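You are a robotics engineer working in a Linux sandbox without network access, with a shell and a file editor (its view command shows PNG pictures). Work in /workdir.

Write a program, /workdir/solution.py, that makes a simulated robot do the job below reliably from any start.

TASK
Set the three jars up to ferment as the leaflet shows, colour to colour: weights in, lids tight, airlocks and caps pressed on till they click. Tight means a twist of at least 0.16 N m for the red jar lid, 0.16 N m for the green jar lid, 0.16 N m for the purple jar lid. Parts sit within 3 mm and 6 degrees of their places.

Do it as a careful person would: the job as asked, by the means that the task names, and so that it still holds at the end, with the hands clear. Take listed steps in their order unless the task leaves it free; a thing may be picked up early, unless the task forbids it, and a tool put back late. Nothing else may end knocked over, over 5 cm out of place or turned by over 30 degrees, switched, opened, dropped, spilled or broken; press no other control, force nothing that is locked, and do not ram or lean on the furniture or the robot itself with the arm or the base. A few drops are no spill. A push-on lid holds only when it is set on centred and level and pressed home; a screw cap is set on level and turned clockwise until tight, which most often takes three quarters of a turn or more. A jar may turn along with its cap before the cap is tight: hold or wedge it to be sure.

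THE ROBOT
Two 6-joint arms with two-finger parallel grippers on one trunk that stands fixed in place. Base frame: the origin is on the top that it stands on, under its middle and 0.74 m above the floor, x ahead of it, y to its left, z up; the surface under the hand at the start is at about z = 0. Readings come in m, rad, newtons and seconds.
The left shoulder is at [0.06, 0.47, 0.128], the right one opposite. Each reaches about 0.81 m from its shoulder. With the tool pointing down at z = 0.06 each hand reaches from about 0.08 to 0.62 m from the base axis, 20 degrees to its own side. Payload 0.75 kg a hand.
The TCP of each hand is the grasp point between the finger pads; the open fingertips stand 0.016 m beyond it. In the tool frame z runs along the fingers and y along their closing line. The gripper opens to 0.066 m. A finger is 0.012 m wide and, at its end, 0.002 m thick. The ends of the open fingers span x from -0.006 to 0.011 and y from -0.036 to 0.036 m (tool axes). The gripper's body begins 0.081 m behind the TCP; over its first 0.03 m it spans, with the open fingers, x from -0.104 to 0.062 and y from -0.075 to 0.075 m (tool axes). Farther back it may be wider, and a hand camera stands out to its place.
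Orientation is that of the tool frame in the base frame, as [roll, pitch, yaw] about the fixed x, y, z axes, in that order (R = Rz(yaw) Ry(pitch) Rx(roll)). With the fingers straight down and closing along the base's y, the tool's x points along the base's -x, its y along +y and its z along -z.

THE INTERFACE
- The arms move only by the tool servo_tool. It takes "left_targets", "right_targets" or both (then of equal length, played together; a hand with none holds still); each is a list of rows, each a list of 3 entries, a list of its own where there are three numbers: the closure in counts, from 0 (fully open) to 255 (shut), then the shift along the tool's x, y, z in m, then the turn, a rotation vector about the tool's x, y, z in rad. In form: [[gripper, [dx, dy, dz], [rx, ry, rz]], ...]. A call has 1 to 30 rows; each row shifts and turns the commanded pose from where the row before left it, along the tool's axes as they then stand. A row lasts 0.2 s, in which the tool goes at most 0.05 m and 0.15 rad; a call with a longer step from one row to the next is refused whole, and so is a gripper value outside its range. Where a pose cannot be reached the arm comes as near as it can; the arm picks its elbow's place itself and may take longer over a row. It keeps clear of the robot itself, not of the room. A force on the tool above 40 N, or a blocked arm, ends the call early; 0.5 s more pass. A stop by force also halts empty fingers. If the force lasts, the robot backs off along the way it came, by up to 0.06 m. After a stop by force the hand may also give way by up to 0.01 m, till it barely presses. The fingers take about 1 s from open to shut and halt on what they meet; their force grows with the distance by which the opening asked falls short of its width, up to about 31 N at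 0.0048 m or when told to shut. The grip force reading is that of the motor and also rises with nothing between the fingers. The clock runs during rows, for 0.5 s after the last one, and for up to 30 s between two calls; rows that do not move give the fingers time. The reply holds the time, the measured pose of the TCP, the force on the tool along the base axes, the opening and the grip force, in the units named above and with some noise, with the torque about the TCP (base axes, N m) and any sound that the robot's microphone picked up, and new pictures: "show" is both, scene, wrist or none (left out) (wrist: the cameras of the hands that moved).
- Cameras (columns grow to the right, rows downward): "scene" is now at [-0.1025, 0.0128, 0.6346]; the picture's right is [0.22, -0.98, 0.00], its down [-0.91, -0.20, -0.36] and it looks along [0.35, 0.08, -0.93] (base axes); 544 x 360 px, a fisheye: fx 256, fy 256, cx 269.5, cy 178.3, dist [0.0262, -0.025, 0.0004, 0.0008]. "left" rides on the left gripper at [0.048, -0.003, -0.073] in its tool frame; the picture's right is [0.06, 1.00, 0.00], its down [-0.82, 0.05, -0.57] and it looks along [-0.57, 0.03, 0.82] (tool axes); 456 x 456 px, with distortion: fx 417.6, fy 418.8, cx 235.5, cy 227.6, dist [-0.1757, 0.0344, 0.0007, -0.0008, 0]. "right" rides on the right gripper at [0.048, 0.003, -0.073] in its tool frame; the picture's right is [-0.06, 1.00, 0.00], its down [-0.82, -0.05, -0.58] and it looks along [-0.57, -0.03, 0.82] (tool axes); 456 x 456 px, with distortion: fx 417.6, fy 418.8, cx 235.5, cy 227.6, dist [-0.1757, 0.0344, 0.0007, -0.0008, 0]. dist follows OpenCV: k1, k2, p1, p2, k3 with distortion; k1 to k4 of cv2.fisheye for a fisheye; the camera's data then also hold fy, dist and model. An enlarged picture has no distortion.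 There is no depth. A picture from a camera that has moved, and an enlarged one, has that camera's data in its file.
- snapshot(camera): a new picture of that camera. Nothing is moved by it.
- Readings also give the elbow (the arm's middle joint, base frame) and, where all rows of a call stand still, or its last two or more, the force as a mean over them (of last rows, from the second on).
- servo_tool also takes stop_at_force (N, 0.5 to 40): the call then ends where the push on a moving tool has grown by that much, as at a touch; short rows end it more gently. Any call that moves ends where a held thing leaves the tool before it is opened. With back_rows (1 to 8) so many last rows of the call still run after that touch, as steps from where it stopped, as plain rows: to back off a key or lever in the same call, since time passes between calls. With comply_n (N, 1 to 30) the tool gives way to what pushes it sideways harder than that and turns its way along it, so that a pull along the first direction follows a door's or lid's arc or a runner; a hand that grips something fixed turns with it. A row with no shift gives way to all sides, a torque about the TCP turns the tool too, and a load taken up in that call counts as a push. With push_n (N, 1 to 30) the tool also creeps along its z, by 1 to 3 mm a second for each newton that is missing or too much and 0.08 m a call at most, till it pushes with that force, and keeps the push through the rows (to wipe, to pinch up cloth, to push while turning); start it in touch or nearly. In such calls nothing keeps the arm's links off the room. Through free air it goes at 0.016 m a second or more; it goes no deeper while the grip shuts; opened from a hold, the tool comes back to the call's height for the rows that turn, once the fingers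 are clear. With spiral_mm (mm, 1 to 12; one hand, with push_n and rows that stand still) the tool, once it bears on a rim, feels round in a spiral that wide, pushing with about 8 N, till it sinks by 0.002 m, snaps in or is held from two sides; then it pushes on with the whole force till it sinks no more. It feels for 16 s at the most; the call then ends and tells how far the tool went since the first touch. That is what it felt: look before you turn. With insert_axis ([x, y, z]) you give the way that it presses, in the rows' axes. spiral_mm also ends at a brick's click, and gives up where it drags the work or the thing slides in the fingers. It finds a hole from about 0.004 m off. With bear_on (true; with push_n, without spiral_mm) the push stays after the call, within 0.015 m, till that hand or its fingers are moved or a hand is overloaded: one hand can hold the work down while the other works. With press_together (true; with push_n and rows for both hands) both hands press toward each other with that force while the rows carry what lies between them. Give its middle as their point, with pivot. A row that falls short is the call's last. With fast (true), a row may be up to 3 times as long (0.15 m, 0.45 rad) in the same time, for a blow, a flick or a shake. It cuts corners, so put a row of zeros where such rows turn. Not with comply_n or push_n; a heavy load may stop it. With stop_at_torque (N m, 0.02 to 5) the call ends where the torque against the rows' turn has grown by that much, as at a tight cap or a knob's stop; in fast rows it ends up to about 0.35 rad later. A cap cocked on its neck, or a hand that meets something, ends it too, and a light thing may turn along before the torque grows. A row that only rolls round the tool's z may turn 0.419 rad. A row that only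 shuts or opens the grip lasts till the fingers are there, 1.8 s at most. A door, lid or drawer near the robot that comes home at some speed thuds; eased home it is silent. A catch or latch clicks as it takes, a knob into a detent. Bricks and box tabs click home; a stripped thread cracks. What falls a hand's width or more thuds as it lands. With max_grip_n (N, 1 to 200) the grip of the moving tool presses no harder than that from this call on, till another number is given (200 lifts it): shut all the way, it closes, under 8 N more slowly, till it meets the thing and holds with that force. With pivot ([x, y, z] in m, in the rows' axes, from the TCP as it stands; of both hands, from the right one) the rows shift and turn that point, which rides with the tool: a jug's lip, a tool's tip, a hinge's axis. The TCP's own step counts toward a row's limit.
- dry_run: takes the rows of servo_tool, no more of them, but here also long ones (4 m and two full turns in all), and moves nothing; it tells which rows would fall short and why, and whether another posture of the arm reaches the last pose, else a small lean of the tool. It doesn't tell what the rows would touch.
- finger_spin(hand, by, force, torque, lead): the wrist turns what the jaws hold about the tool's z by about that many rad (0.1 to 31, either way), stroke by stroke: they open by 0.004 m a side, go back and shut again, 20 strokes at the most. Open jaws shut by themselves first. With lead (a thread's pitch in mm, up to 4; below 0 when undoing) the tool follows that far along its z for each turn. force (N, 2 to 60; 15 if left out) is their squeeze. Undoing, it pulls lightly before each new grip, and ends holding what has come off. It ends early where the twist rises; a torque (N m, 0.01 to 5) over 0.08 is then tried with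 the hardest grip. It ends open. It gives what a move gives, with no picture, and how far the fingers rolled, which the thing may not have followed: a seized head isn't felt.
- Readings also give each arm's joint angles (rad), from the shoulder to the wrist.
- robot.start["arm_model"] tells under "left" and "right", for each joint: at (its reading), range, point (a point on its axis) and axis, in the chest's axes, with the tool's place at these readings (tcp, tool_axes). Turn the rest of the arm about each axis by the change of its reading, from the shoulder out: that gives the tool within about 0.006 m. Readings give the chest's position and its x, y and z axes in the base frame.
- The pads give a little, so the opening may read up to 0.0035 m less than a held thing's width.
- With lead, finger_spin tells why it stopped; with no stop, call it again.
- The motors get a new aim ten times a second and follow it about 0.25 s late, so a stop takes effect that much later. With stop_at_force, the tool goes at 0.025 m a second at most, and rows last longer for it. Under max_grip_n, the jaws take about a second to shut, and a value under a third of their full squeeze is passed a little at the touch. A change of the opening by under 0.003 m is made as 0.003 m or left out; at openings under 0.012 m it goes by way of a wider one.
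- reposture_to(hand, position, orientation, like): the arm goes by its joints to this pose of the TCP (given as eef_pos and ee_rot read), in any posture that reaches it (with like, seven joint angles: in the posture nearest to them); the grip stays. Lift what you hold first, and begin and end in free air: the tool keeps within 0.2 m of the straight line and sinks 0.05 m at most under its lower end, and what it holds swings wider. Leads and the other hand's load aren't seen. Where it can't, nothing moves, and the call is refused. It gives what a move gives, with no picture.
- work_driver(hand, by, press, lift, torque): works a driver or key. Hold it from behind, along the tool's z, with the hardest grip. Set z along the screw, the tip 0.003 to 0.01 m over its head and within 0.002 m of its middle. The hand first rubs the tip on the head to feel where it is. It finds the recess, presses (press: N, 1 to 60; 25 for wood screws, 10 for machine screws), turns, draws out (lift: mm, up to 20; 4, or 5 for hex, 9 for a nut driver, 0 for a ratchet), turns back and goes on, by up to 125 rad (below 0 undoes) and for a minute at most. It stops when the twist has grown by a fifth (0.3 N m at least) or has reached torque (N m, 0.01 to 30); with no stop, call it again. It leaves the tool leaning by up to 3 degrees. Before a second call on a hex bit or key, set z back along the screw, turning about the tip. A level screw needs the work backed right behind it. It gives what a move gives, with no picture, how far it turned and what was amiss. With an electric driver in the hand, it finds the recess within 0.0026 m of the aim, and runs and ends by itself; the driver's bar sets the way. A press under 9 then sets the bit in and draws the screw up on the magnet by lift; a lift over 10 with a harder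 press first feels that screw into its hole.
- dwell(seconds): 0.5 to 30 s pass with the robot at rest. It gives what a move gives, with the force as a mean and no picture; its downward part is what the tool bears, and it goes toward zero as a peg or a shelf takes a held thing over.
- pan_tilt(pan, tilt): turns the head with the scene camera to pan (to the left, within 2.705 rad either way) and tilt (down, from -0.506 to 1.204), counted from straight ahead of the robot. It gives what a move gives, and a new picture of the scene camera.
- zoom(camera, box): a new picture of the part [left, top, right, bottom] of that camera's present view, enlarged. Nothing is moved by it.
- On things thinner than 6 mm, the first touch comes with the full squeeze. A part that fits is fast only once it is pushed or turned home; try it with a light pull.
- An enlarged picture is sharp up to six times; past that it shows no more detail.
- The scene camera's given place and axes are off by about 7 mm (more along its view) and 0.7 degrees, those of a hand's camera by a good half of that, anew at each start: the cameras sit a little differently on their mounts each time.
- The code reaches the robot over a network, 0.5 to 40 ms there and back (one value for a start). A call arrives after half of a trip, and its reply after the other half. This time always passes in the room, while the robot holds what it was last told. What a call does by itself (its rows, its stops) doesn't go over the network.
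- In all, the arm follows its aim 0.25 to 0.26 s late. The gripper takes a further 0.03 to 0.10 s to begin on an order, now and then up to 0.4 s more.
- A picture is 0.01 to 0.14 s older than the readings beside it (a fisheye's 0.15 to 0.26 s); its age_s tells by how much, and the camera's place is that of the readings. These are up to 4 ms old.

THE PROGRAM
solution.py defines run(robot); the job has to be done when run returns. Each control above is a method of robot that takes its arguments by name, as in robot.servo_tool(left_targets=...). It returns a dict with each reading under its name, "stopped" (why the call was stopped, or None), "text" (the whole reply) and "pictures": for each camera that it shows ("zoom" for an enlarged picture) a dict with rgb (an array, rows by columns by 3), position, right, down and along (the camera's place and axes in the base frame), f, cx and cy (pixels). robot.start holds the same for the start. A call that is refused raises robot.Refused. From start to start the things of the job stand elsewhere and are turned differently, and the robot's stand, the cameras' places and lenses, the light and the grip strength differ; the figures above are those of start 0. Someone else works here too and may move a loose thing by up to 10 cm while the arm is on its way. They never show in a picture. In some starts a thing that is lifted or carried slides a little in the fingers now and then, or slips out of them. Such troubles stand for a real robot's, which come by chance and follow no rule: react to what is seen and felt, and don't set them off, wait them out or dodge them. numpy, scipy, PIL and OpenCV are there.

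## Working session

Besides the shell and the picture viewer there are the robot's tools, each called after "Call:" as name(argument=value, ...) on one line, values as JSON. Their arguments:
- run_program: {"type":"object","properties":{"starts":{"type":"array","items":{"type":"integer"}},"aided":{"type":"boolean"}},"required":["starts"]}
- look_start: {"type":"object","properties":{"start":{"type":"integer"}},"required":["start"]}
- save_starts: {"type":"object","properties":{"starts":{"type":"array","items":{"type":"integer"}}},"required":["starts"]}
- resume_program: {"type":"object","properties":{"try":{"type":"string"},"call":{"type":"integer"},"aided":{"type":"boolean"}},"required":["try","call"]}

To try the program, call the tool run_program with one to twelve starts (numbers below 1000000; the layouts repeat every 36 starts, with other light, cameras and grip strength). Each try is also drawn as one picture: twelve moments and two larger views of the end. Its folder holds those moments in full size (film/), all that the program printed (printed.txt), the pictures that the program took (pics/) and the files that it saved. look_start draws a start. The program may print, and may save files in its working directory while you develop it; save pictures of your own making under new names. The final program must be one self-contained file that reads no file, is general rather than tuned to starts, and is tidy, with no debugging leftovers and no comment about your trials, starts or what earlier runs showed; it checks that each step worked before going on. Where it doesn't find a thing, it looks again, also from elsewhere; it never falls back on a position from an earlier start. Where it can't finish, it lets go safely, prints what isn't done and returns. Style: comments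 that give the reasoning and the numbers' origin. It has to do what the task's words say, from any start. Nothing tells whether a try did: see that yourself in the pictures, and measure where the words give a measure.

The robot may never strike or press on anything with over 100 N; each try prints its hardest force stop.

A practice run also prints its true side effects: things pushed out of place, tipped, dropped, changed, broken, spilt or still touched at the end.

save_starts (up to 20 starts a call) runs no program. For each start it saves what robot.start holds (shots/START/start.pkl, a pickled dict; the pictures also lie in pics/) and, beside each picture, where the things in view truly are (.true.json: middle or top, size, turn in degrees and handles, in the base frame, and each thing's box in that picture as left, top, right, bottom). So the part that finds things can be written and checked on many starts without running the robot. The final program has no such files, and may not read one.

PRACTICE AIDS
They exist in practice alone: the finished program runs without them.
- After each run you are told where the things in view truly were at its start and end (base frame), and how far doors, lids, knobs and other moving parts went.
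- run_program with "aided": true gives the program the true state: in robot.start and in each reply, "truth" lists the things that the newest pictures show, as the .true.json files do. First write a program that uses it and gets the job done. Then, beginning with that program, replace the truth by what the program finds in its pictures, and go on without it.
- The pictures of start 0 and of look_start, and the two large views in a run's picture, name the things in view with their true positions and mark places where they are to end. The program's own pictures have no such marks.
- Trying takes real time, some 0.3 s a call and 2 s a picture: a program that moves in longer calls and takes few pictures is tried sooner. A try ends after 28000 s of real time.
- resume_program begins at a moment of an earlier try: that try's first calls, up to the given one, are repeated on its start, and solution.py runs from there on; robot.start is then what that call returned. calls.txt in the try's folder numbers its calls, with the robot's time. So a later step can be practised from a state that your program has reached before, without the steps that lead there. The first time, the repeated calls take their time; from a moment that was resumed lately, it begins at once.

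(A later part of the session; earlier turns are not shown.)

Call:
run_program(starts=[2,9,0,3,4,5,6,8,10,34], aided=true)

```text
start 2: the program ran to its end; ended at 1460 s after 903 calls; force stops 1, the hardest at 40 N; side effects: none; picture: runs/035_start2/film.png
truly, at the start (base frame, m): jar of peppers middle [0.204, 0.117, 0.055], turned 88.0 degrees; glass weight middle [0.252, 0.421, 0.012], turned 146.0 degrees; jar of pickles middle [0.558, 0.224, 0.055], turned -81.0 degrees; glass weight middle [0.102, 0.203, 0.012], turned -18.0 degrees; jar of beets middle [0.185, -0.022, 0.055], turned -88.0 degrees; glass weight middle [0.431, 0.142, 0.012], turned 71.0 degrees; red jar lid middle [0.462, -0.269, 0.011], turned 94.0 degrees; red airlock middle [0.349, -0.59, 0.016], turned 70.0 degrees; red airlock cap middle [0.301, -0.342, 0.007], turned -15.0 degrees; green jar lid middle [0.179, -0.101, 0.011], turned -14.0 degrees; green airlock middle [0.398, -0.293, 0.016], turned -101.0 degrees; green airlock cap middle [0.196, -0.258, 0.007], turned 132.0 degrees; purple jar lid middle [0.179, -0.565, 0.011], turned 175.0 degrees; purple airlock middle [0.474, -0.381, 0.016], turned 85.0 degrees; purple airlock cap middle [0.163, -0.179, 0.007], turned 169.0 degrees; airlock block middle [0.42, -0.425, 0.011], turned -90.0 degrees
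truly, at the end (base frame, m): jar of peppers middle [0.35, 0.005, 0.065], turned -1.0 degrees; glass weight middle [0.35, 0.004, 0.106], turned -169.0 degrees; jar of pickles middle [0.35, -0.1, 0.065], turned 89.0 degrees; glass weight middle [0.349, -0.1, 0.106], turned 15.0 degrees; jar of beets middle [0.35, -0.205, 0.065], turned 179.0 degrees; glass weight middle [0.35, -0.205, 0.106], turned -77.0 degrees; red jar lid middle [0.35, 0.005, 0.118], turned -96.0 degrees; red airlock middle [0.35, 0.005, 0.16], turned -172.0 degrees; red airlock cap middle [0.35, 0.005, 0.198], turned -75.0 degrees; green jar lid middle [0.35, -0.1, 0.118], turned 124.0 degrees; green airlock middle [0.35, -0.1, 0.16], turned 104.0 degrees; green airlock cap middle [0.35, -0.1, 0.198], turned -153.0 degrees; purple jar lid middle [0.35, -0.205, 0.118], turned 134.0 degrees; purple airlock middle [0.35, -0.205, 0.16], turned -63.0 degrees; purple airlock cap middle [0.35, -0.205, 0.198], turned 129.0 degrees; airlock block middle [0.42, -0.425, 0.011], turned -90.0 degrees
calls 903 pics 300 cpu 146 MB 324 troubles 7 | All three jars are set up. |

start 9: the program ran to its end; ended at 1381 s after 840 calls; force stops 1, the hardest at 40 N; side effects: none; picture: runs/035_start9/film.png
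truly, at the start (base frame, m): jar of peppers middle [0.428, 0.522, 0.055], turned 81.0 degrees; glass weight middle [0.304, 0.403, 0.012], turned 58.0 degrees; jar of pickles middle [0.086, 0.168, 0.055], turned 175.0 degrees; glass weight middle [0.19, -0.013, 0.012], turned 151.0 degrees; jar of beets middle [0.427, 0.383, 0.055], turned 116.0 degrees; glass weight middle [0.304, 0.273, 0.012], turned -167.0 degrees; red jar lid middle [0.238, -0.122, 0.011], turned -125.0 degrees; red airlock middle [0.387, -0.467, 0.016], turned 31.0 degrees; red airlock cap middle [0.265, -0.262, 0.007], turned -93.0 degrees; green jar lid middle [0.471, -0.057, 0.011], turned 106.0 degrees; green airlock middle [0.248, -0.408, 0.016], turned -92.0 degrees; green airlock cap middle [0.05, -0.229, 0.007], turned -46.0 degrees; purple jar lid middle [0.225, -0.476, 0.011], turned 56.0 degrees; purple airlock middle [0.285, -0.02, 0.016], turned 86.0 degrees; purple airlock cap middle [0.151, -0.104, 0.007], turned -172.0 degrees; airlock block middle [0.42, -0.325, 0.011], turned -90.0 degrees
truly, at the end (base frame, m): jar of peppers middle [0.349, 0.106, 0.065], turned 0.0 degrees; glass weight middle [0.35, 0.107, 0.106], turned -34.0 degrees; jar of pickles middle [0.349, 0.0, 0.065], turned 90.0 degrees; jar of beets middle [0.35, -0.105, 0.065], turned -91.0 degrees; glass weight middle [0.349, 0.002, 0.106], turned -109.0 degrees; red jar lid middle [0.349, 0.106, 0.118], turned 56.0 degrees; red airlock middle [0.349, 0.106, 0.16], turned -153.0 degrees; red airlock cap middle [0.349, 0.106, 0.198], turned 18.0 degrees; green jar lid middle [0.349, 0.0, 0.118], turned -173.0 degrees; green airlock middle [0.349, 0.0, 0.16], turned 93.0 degrees; green airlock cap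 middle [0.349, 0.001, 0.198], turned -168.0 degrees; purple jar lid middle [0.35, -0.105, 0.118], turned -47.0 degrees; purple airlock middle [0.35, -0.105, 0.16], turned 136.0 degrees; purple airlock cap middle [0.35, -0.105, 0.198], turned -128.0 degrees; airlock block middle [0.42, -0.325, 0.011], turned -90.0 degrees
calls 840 pics 272 cpu 143 MB 327 troubles 1 | All three jars are set up. |

start 0: the program ran to its end; ended at 1376 s after 866 calls; force stops 0; side effects: none; picture: runs/035_start0/film.png
truly, at the start (base frame, m): jar of peppers middle [0.309, 0.291, 0.055], turned 26.0 degrees; glass weight middle [0.252, 0.182, 0.012], turned -99.0 degrees; jar of pickles middle [0.411, 0.35, 0.055], turned -133.0 degrees; glass weight middle [0.234, 0.044, 0.012], turned -102.0 degrees; jar of beets middle [0.457, 0.485, 0.055], turned 123.0 degrees; glass weight middle [0.319, 0.51, 0.012], turned 31.0 degrees; red jar lid middle [0.105, -0.304, 0.011], turned -19.0 degrees; red airlock middle [0.451, -0.184, 0.016], turned -143.0 degrees; red airlock cap middle [0.235, -0.022, 0.007], turned -22.0 degrees; green jar lid middle [0.472, 0.051, 0.011], turned 15.0 degrees; green airlock middle [0.192, -0.163, 0.016], turned 24.0 degrees; green airlock cap middle [0.358, -0.406, 0.007], turned -166.0 degrees; purple jar lid middle [0.357, -0.201, 0.011], turned -168.0 degrees; purple airlock middle [0.414, -0.051, 0.016], turned -90.0 degrees; purple airlock cap middle [0.199, -0.294, 0.007], turned 49.0 degrees; airlock block middle [0.489, -0.296, 0.011], turned -80.0 degrees
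truly, at the end (base frame, m): jar of peppers middle [0.35, 0.155, 0.065], turned 0.0 degrees; glass weight middle [0.348, 0.051, 0.106], turned -176.0 degrees; jar of pickles middle [0.35, 0.05, 0.065], turned 179.0 degrees; jar of beets middle [0.35, -0.055, 0.065], turned 89.0 degrees; red jar lid middle [0.35, 0.155, 0.118], turned 73.0 degrees; red airlock middle [0.35, 0.155, 0.16], turned -134.0 degrees; red airlock cap middle [0.35, 0.155, 0.198], turned -13.0 degrees; green jar lid middle [0.35, 0.05, 0.118], turned 160.0 degrees; green airlock middle [0.35, 0.05, 0.16], turned -154.0 degrees; green airlock cap middle [0.35, 0.05, 0.198], turned 122.0 degrees; purple jar lid middle [0.35, -0.055, 0.118], turned 28.0 degrees; purple airlock middle [0.35, -0.055, 0.16], turned 170.0 degrees; purple airlock cap middle [0.35, -0.055, 0.198], turned 139.0 degrees
calls 866 pics 267 cpu 146 MB 326 troubles 0 | All three jars are set up. |

start 3: the program ran to its end; ended at 1483 s after 891 calls; force stops 0; side effects: none; picture: runs/035_start3/film.png
truly, at the start (base frame, m): jar of peppers middle [0.43, 0.425, 0.055], turned -73.0 degrees; glass weight middle [0.163, 0.084, 0.012], turned 109.0 degrees; jar of pickles middle [0.463, 0.147, 0.055], turned 134.0 degrees; glass weight middle [0.22, 0.461, 0.012], turned 20.0 degrees; jar of beets middle [0.309, 0.552, 0.055], turned -52.0 degrees; glass weight middle [0.204, 0.181, 0.012], turned -98.0 degrees; red jar lid middle [0.181, -0.041, 0.011], turned -75.0 degrees; red airlock middle [0.148, -0.332, 0.016], turned -111.0 degrees; red airlock cap middle [0.307, -0.156, 0.007], turned -25.0 degrees; green jar lid middle [0.458, 0.035, 0.011], turned -39.0 degrees; green airlock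 middle [0.504, -0.232, 0.016], turned 10.0 degrees; green airlock cap middle [0.09, -0.349, 0.007], turned 79.0 degrees; purple jar lid middle [0.359, -0.377, 0.011], turned 178.0 degrees; purple airlock middle [0.285, 0.045, 0.016], turned 88.0 degrees; purple airlock cap middle [0.32, -0.3, 0.007], turned -139.0 degrees; airlock block middle [0.431, -0.231, 0.011], turned -86.0 degrees
truly, at the end (base frame, m): jar of peppers middle [0.35, 0.155, 0.065], turned 180.0 degrees; jar of pickles middle [0.35, 0.05, 0.065], turned 89.0 degrees; jar of beets middle [0.35, -0.055, 0.065], turned -91.0 degrees; red jar lid middle [0.35, 0.155, 0.118], turned 104.0 degrees; red airlock middle [0.35, 0.155, 0.16], turned -147.0 degrees; red airlock cap middle [0.35, 0.155, 0.198], turned 13.0 degrees; green jar lid middle [0.35, 0.05, 0.118], turned 47.0 degrees; green airlock middle [0.35, 0.05, 0.16], turned 96.0 degrees; green airlock cap middle [0.09, -0.349, 0.007], turned 79.0 degrees; purple jar lid middle [0.35, -0.055, 0.118], turned -5.0 degrees; purple airlock middle [0.35, -0.055, 0.16], turned -99.0 degrees; purple airlock cap middle [0.35, -0.055, 0.198], turned -39.0 degrees
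calls 891 pics 321 cpu 192 MB 326 troubles 7 | Not done: green cap | gC[-259 -400 -191]

start 4: the program ran to its end; ended at 1389 s after 828 calls; force stops 0; side effects: none; picture: runs/035_start4/film.png
truly, at the start (base frame, m): jar of peppers middle [0.279, 0.553, 0.055], turned -85.0 degrees; glass weight middle [0.185, 0.007, 0.012], turned 178.0 degrees; jar of pickles middle [0.177, 0.187, 0.055], turned -97.0 degrees; glass weight middle [0.296, 0.267, 0.012], turned -179.0 degrees; jar of beets middle [0.487, 0.264, 0.055], turned -12.0 degrees; glass weight middle [0.187, 0.356, 0.012], turned 106.0 degrees; red jar lid middle [0.13, -0.33, 0.011], turned -111.0 degrees; red airlock middle [0.419, -0.055, 0.016], turned 117.0 degrees; red airlock cap middle [0.226, -0.23, 0.007], turned -106.0 degrees; green jar lid middle [0.568, -0.393, 0.011], turned -50.0 degrees; green airlock middle [0.237, -0.217, 0.03], turned 93.0 degrees; green airlock cap middle [0.204, -0.366, 0.007], turned -170.0 degrees; purple jar lid middle [0.377, -0.498, 0.011], turned -36.0 degrees; purple airlock middle [0.159, -0.191, 0.016], turned 20.0 degrees; purple airlock cap middle [0.138, -0.076, 0.007], turned -138.0 degrees; airlock block middle [0.42, -0.325, 0.011], turned -90.0 degrees
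truly, at the end (base frame, m): jar of peppers middle [0.349, 0.105, 0.065], turned 180.0 degrees; jar of pickles middle [0.349, 0.0, 0.065], turned 180.0 degrees; glass weight middle [0.348, -0.001, 0.106], turned 82.0 degrees; jar of beets middle [0.35, -0.105, 0.065], turned -1.0 degrees; glass weight middle [0.349, 0.105, 0.106], turned -1.0 degrees; red jar lid middle [0.349, 0.105, 0.118], turned -171.0 degrees; red airlock middle [0.349, 0.105, 0.16], turned -152.0 degrees; red airlock cap middle [0.349, 0.105, 0.198], turned 134.0 degrees; green jar lid middle [0.349, 0.0, 0.118], turned -171.0 degrees; green airlock middle [0.349, 0.0, 0.16], turned -166.0 degrees; green airlock cap middle [0.349, 0.0, 0.198], turned 0.0 degrees; purple jar lid middle [0.35, -0.105, 0.118], turned 159.0 degrees; purple airlock middle [0.35, -0.105, 0.16], turned 158.0 degrees; purple airlock cap middle [0.35, -0.105, 0.198], turned 122.0 degrees; airlock block middle [0.42, -0.325, 0.011], turned -90.0 degrees
calls 828 pics 266 cpu 149 MB 385 troubles 2 | All three jars are set up. |

start 5: the program ran to its end; ended at 11 s after 21 calls; force stops 0; side effects: none; picture: runs/035_start5/film.png
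truly, at the start (base frame, m): jar of peppers middle [0.281, 0.361, 0.055], turned 8.0 degrees; glass weight middle [0.166, 0.122, 0.012], turned -128.0 degrees; jar of pickles middle [0.399, 0.228, 0.055], turned 39.0 degrees; glass weight middle [0.529, 0.312, 0.012], turned 82.0 degrees; jar of beets middle [0.371, 0.33, 0.055], turned -170.0 degrees; glass weight middle [0.245, 0.147, 0.012], turned 78.0 degrees; red jar lid middle [0.568, -0.296, 0.011], turned 58.0 degrees; red airlock middle [0.467, 0.002, 0.016], turned 40.0 degrees; red airlock cap middle [0.237, -0.025, 0.007], turned 85.0 degrees; green jar lid middle [0.17, -0.142, 0.011], turned -74.0 degrees; green airlock middle [0.388, -0.489, 0.016], turned 173.0 degrees; green airlock cap middle [0.272, -0.519, 0.007], turned -124.0 degrees; purple jar lid middle [0.162, -0.257, 0.011], turned 109.0 degrees; purple airlock middle [0.512, -0.429, 0.016], turned 18.0 degrees; purple airlock cap middle [0.466, -0.098, 0.007], turned 150.0 degrees; airlock block middle [0.42, -0.325, 0.011], turned -90.0 degrees
truly, at the end (base frame, m): jar of peppers middle [0.281, 0.361, 0.055], turned 8.0 degrees; glass weight middle [0.166, 0.122, 0.012], turned -128.0 degrees; jar of pickles middle [0.399, 0.228, 0.055], turned 39.0 degrees; glass weight middle [0.529, 0.312, 0.012], turned 82.0 degrees; jar of beets middle [0.371, 0.33, 0.055], turned -170.0 degrees; glass weight middle [0.245, 0.147, 0.012], turned 78.0 degrees; red jar lid middle [0.568, -0.296, 0.011], turned 58.0 degrees; red airlock middle [0.467, 0.002, 0.016], turned 40.0 degrees; red airlock cap middle [0.237, -0.025, 0.007], turned 85.0 degrees; green jar lid middle [0.17, -0.142, 0.011], turned -74.0 degrees; green airlock middle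 [0.388, -0.489, 0.016], turned 173.0 degrees; green airlock cap middle [0.272, -0.519, 0.007], turned -124.0 degrees; purple jar lid middle [0.162, -0.257, 0.011], turned 109.0 degrees; purple airlock middle [0.512, -0.429, 0.016], turned 18.0 degrees; purple airlock cap middle [0.466, -0.098, 0.007], turned 150.0 degrees; airlock block middle [0.42, -0.325, 0.011], turned -90.0 degrees
calls 21 pics 18 cpu 2 MB 267 troubles 1 | Not done: red jar, green jar, purple jar, weight for the red jar, weight for the green jar, weight for the purple jar, red lid, green lid, purple lid, | rJ[-69 256 -10] gJ[ 49 228 -10] pJ[ 21 435 -10] rW[ -36 -214  -84] gW[130  84 -84] pW[158 -18 -84] rL[ 287 -657  -97] gL[-229 -370  -97] pL[-209 -587  -97] rA[ 186 -359 -134] gA[ -11 -717 -134] pA[ 141 -759 -134] rC[ -44 -386 -181] gC[-127 -747 -181] pC[  95 -428 -181]

start 6: the program ran to its end; ended at 1361 s after 843 calls; force stops 0; side effects: none; picture: runs/035_start6/film.png
truly, at the start (base frame, m): jar of peppers middle [0.427, 0.52, 0.055], turned -122.0 degrees; glass weight middle [0.17, 0.165, 0.012], turned 157.0 degrees; jar of pickles middle [0.231, 0.52, 0.055], turned -173.0 degrees; glass weight middle [0.258, 0.248, 0.012], turned 31.0 degrees; jar of beets middle [0.471, 0.17, 0.055], turned 109.0 degrees; glass weight middle [0.051, 0.281, 0.012], turned 101.0 degrees; red jar lid middle [0.149, -0.251, 0.011], turned -27.0 degrees; red airlock middle [0.218, 0.034, 0.016], turned 60.0 degrees; red airlock cap middle [0.248, -0.29, 0.007], turned -91.0 degrees; green jar lid middle [0.313, -0.098, 0.011], turned 89.0 degrees; green airlock middle [0.209, -0.344, 0.016], turned 21.0 degrees; green airlock cap middle [0.513, -0.218, 0.007],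 turned 3.0 degrees; purple jar lid middle [0.121, -0.028, 0.011], turned 133.0 degrees; purple airlock middle [0.467, -0.331, 0.016], turned 95.0 degrees; purple airlock cap middle [0.232, 0.088, 0.007], turned 66.0 degrees; airlock block middle [0.397, -0.247, 0.011], turned -78.0 degrees
truly, at the end (base frame, m): jar of peppers middle [0.35, 0.205, 0.065], turned 178.0 degrees; glass weight middle [0.349, -0.003, 0.106], turned -144.0 degrees; jar of pickles middle [0.349, 0.1, 0.065], turned 90.0 degrees; jar of beets middle [0.35, -0.005, 0.065], turned 89.0 degrees; red jar lid middle [0.35, 0.205, 0.118], turned -114.0 degrees; red airlock middle [0.35, 0.205, 0.16], turned 49.0 degrees; red airlock cap middle [0.35, 0.205, 0.198], turned -30.0 degrees; green jar lid middle [0.349, 0.1, 0.118], turned 131.0 degrees; green airlock middle [0.349, 0.1, 0.16], turned -132.0 degrees; green airlock cap middle [0.35, 0.1, 0.198], turned -46.0 degrees; purple jar lid middle [0.35, -0.005, 0.118], turned -78.0 degrees; purple airlock middle [0.35, -0.005, 0.16], turned -86.0 degrees; purple airlock cap middle [0.35, -0.005, 0.198], turned 76.0 degrees
calls 843 pics 263 cpu 136 MB 326 troubles 0 | All three jars are set up. |

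start 8: the program ran to its end; ended at 2704 s after 1193 calls; force stops 0; side effects: none; picture: runs/035_start8/film.png
truly, at the start (base frame, m): jar of peppers middle [0.116, 0.162, 0.055], turned -61.0 degrees; glass weight middle [0.19, 0.049, 0.012], turned -49.0 degrees; jar of pickles middle [0.373, 0.508, 0.055], turned -63.0 degrees; glass weight middle [0.266, 0.522, 0.012], turned 177.0 degrees; jar of beets middle [0.191, 0.256, 0.055], turned 34.0 degrees; glass weight middle [0.316, 0.324, 0.012], turned 78.0 degrees; red jar lid middle [0.246, -0.142, 0.011], turned -137.0 degrees; red airlock middle [0.123, -0.256, 0.016], turned -34.0 degrees; red airlock cap middle [0.2, 0.126, 0.007], turned 120.0 degrees; green jar lid middle [0.151, -0.36, 0.011], turned -111.0 degrees; green airlock middle [0.399, -0.019, 0.016], turned -64.0 degrees; green airlock cap middle [0.318, -0.384, 0.007], turned 159.0 degrees; purple jar lid middle [0.093, -0.153, 0.011], turned 146.0 degrees; purple airlock middle [0.454, -0.214, 0.016], turned 57.0 degrees; purple airlock cap middle [0.091, 0.043, 0.007], turned -13.0 degrees; airlock block middle [0.37, -0.225, 0.011], turned -90.0 degrees
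truly, at the end (base frame, m): jar of peppers middle [0.3, 0.205, 0.065], turned -91.0 degrees; jar of pickles middle [0.3, 0.1, 0.065], turned 180.0 degrees; jar of beets middle [0.301, -0.005, 0.065], turned 0.0 degrees; glass weight middle [0.299, 0.101, 0.106], turned -2.0 degrees; red jar lid middle [0.3, 0.205, 0.118], turned 178.0 degrees; red airlock middle [0.3, 0.205, 0.16], turned -127.0 degrees; red airlock cap middle [0.3, 0.205, 0.198], turned 160.0 degrees; green jar lid middle [0.151, -0.36, 0.011], turned -111.0 degrees; green airlock middle [0.264, -0.251, 0.016], turned -131.0 degrees; green airlock cap middle [0.318, -0.384, 0.007], turned 159.0 degrees; purple jar lid middle [0.301, -0.005, 0.118], turned -14.0 degrees; purple airlock middle [0.301, -0.005, 0.16], turned -163.0 degrees; purple airlock cap middle [0.301, -0.005, 0.198], turned 87.0 degrees
calls 1193 pics 440 cpu 209 MB 325 troubles 7 | Not done: green lid, green airlock, green cap | gL[-151 -459 -107] gA[ -37 -351 -144] gC[  16 -484 -191]

start 10: the program ran to its end; ended at 1584 s after 888 calls; force stops 0; side effects: none; picture: runs/035_start10/film.png
truly, at the start (base frame, m): jar of peppers middle [0.465, 0.169, 0.055], turned -130.0 degrees; glass weight middle [0.441, 0.372, 0.012], turned 169.0 degrees; jar of pickles middle [0.575, 0.55, 0.055], turned -96.0 degrees; glass weight middle [0.398, 0.525, 0.012], turned -127.0 degrees; jar of beets middle [0.26, 0.245, 0.055], turned -2.0 degrees; glass weight middle [0.248, 0.13, 0.012], turned -32.0 degrees; red jar lid middle [0.303, -0.334, 0.011], turned -111.0 degrees; red airlock middle [0.265, -0.097, 0.016], turned 108.0 degrees; red airlock cap middle [0.127, -0.253, 0.007], turned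 77.0 degrees; green jar lid middle [0.412, -0.439, 0.011], turned -27.0 degrees; green airlock middle [0.343, -0.191, 0.016], turned 96.0 degrees; green airlock cap middle [0.487, 0.026, 0.007], turned 164.0 degrees; purple jar lid middle [0.165, 0.087, 0.011], turned 6.0 degrees; purple airlock middle [0.413, 0.048, 0.016], turned -101.0 degrees; purple airlock cap middle [0.235, -0.251, 0.007], turned -116.0 degrees; airlock block middle [0.433, -0.211, 0.011], turned -56.0 degrees
truly, at the end (base frame, m): jar of peppers middle [0.35, 0.205, 0.065], turned 179.0 degrees; jar of pickles middle [0.35, 0.1, 0.065], turned 179.0 degrees; jar of beets middle [0.35, -0.005, 0.065], turned -92.0 degrees; red jar lid middle [0.35, 0.205, 0.118], turned -135.0 degrees; red airlock middle [0.35, 0.205, 0.16], turned 89.0 degrees; red airlock cap middle [0.35, 0.205, 0.198], turned 86.0 degrees; green jar lid middle [0.35, 0.1, 0.118], turned -38.0 degrees; green airlock middle [0.35, 0.1, 0.16], turned -144.0 degrees; green airlock cap middle [0.35, 0.1, 0.198], turned 60.0 degrees; purple jar lid middle [0.35, -0.005, 0.118], turned -155.0 degrees; purple airlock middle [0.413, 0.048, 0.016], turned -101.0 degrees; purple airlock cap middle [0.235, -0.251, 0.007], turned -116.0 degrees
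calls 888 pics 312 cpu 231 MB 326 troubles 7 | Not done: purple airlock, purple cap | pA[  63   52 -144] pC[-117 -245 -191]

start 34: the program ran to its end; ended at 1391 s after 835 calls; force stops 2, the hardest at 40 N; side effects: none; picture: runs/035_start34/film.png
truly, at the start (base frame, m): jar of peppers middle [0.372, 0.458, 0.055], turned -6.0 degrees; glass weight middle [0.419, 0.317, 0.012], turned 90.0 degrees; jar of pickles middle [0.466, 0.15, 0.055], turned -14.0 degrees; glass weight middle [0.203, 0.417, 0.012], turned -169.0 degrees; jar of beets middle [0.346, 0.572, 0.055], turned 38.0 degrees; glass weight middle [0.298, 0.296, 0.012], turned 47.0 degrees; red jar lid middle [0.518, -0.32, 0.011], turned -43.0 degrees; red airlock middle [0.401, -0.115, 0.054], turned 162.0 degrees; red airlock cap middle [0.21, 0.219, 0.007], turned 36.0 degrees; green jar lid middle [0.265, -0.08, 0.011], turned 124.0 degrees; green airlock middle [0.21, -0.238, 0.016], turned 122.0 degrees; green airlock cap middle [0.054, -0.311, 0.007], turned -29.0 degrees; purple jar lid middle [0.163, -0.081, 0.011], turned 105.0 degrees; purple airlock middle [0.509, -0.186, 0.016], turned -58.0 degrees; purple airlock cap middle [0.445, 0.005, 0.007], turned 57.0 degrees; airlock block middle [0.392, -0.182, 0.011], turned -98.0 degrees
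truly, at the end (base frame, m): jar of peppers middle [0.35, 0.205, 0.065], turned -91.0 degrees; jar of pickles middle [0.349, 0.1, 0.065], turned -90.0 degrees; jar of beets middle [0.349, -0.005, 0.065], turned 0.0 degrees; red jar lid middle [0.35, 0.205, 0.118], turned 51.0 degrees; red airlock middle [0.35, 0.205, 0.16], turned 155.0 degrees; red airlock cap middle [0.35, 0.205, 0.198], turned 83.0 degrees; green jar lid middle [0.349, 0.1, 0.118], turned -178.0 degrees; green airlock middle [0.349, 0.1, 0.16], turned -145.0 degrees; green airlock cap middle [0.349, 0.1, 0.198], turned 100.0 degrees; purple jar lid middle [0.349, -0.005, 0.118], turned 174.0 degrees; purple airlock middle [0.349, -0.005, 0.16], turned -177.0 degrees; purple airlock cap middle [0.349, -0.005, 0.198], turned -7.0 degrees
calls 835 pics 267 cpu 152 MB 326 troubles 2 | All three jars are set up. |
```

```bash
cd /workdir && ls && wc -l src/*.py && cat tmp/lg.sh && ls runs | tail -15
```

```text
build.sh
old
pics
runs
shots
solution.py
src
start0
tmp
   179 src/a_geometry.py
   121 src/b_view.py
   134 src/c_shapes.py
   229 src/d_arm.py
   132 src/e_world.py
   284 src/f_find.py
   193 src/g_route.py
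   198 src/h_plan.py
   246 src/i_hands.py
   243 src/j_fit.py
   213 src/k_job.py
  2172 total
#!/bin/bash
# lg.sh RUN_S [grep -v pattern]: log without noise
sed '/Traceback/,$d' /workdir/runs/${1/_/_start}/log.txt | grep -v "${2:-ZZZ}" | sed 's/  */ /g; s/weight for the \([a-z]*\) jar/\1 W/g; s/tilt est/tilt/' | cut -c1-170
032_start7
032_start9
033_start9
034_start2
034_start9
035_start0
035_start10
035_start2
035_start3
035_start34
035_start4
035_start5
035_start6
035_start8
035_start9
```

```bash
cd /workdir && cat runs/035_start5/printed.txt | head -40; echo ------; cat runs/035_start5/log.txt | head -60
```

```text
calls 21 pics 18 cpu 2 MB 267 troubles 1 | Not done: red jar, green jar, purple jar, weight for the red jar, weight for the green jar, weight for the purple jar, red lid, green lid, purple lid, | rJ[-69 256 -10] gJ[ 49 228 -10] pJ[ 21 435 -10] rW[ -36 -214  -84] gW[130  84 -84] pW[158 -18 -84] rL[ 287 -657  -97] gL[-229 -370  -97] pL[-209 -587  -97] rA[ 186 -359 -134] gA[ -11 -717 -134] pA[ 141 -759 -134] rC[ -44 -386 -181] gC[-127 -747 -181] pC[  95 -428 -181]
------
[2 4]     reply: ["left joints allow a turn about the tool's z of: [2.967, -2.967]"]
[4 8]     reply: ["right joints allow a turn about the tool's z of: [2.967, -2.967]"]
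[13 10] PRINT the rack was not found
[13 10] PRINT Not done: red jar, green jar, purple jar, weight for the red jar, weight for the green jar, weight for the purple jar, red lid, green lid, purple lid, red airlock, green airlock, purple airlock, red cap, green cap, purple cap
[21 10]     changed: jar of peppers [305. 360.  55.] tilt 0 from [281. 361.  55.]
[21 10]     changed: glass weight [190. 121.  12.] tilt 0 
[21 10]     changed: jar of pickles [423. 227.  55.] tilt 0 from [399. 228.  55.]
[21 10]     changed: glass weight [553. 311.  12.] tilt 0 
[21 10]     changed: jar of beets [395. 329.  55.] tilt 0 from [371. 330.  55.]
[21 10]     changed: glass weight [269. 146.  12.] tilt 0 
[21 10]     changed: red jar lid [ 592. -297.   11.] tilt 0 from [ 568. -296.   11.]
[21 10]     changed: red airlock [491.   1.  16.] tilt 90 from [467.   2.  16.]
[21 10]     changed: red airlock cap [261. -26.   7.] tilt 0 from [237. -25.   7.]
[21 10]     changed: green jar lid [ 194. -143.   11.] tilt 0 from [ 170. -142.   11.]
[21 10]     changed: green airlock [ 412. -490.   16.] tilt 90 from [ 388. -489.   16.]
[21 10]     changed: green airlock cap [ 296. -520.    7.] tilt 0 from [ 272. -519.    7.]
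[21 10]     changed: purple jar lid [ 186. -258.   11.] tilt 0 from [ 162. -257.   11.]
[21 10]     changed: purple airlock [ 536. -430.   16.] tilt 90 from [ 512. -429.   16.]
[21 10]     changed: purple airlock cap [490. -99.   7.] tilt 0 from [466. -98.   7.]
[21 10]     changed: airlock block [ 444. -326.   11.] tilt 0 from [ 420. -325.   11.]
[21 10]   END red jar [-69. 256. -10.] 0
[21 10]   END green jar [ 49. 228. -10.] 0
[21 10]   END purple jar [ 21. 435. -10.] 0
[21 10]   END weight for the red jar [ -36. -214.  -84.] 0
[21 10]   END weight for the green jar [130.  84. -84.] 0
[21 10]   END weight for the purple jar [158. -18. -84.] 0
[21 10]   END red lid [ 287. -657.  -97.] 0
[21 10]   END green lid [-229. -370.  -97.] 0
[21 10]   END purple lid [-209. -587.  -97.] 0
[21 10]   END red airlock [ 186. -359. -134.] 90
[21 10]   END green airlock [ -11. -717. -134.] 90
[21 10]   END purple airlock [ 141. -759. -134.] 90
[21 10]   END red cap [ -44. -386. -181.] 0
[21 10]   END green cap [-127. -747. -181.] 0
[21 10]   END purple cap [  95. -428. -181.] 0
[21 10] SUMMARY calls 21 pics 18 cpu 2 MB 267 troubles 1 | Not done: red jar, green jar, purple jar, weight for the red jar, weight for the green jar, weight for the purple jar, red lid, green lid, purple lid, | rJ[-69 256 -10] gJ[ 49 228 -10] pJ[ 21 435 -10] rW[ -36 -214  -84] gW[130  84 -84] pW[158 -18 -84] rL[ 287 -657  -97] gL[-229 -370  -97] pL[-209 -587  -97] rA[ 186 -359 -134] gA[ -11 -717 -134] pA[ 141 -759 -134] rC[ -44 -386 -181] gC[-127 -747 -181] pC[  95 -428 -181]
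```

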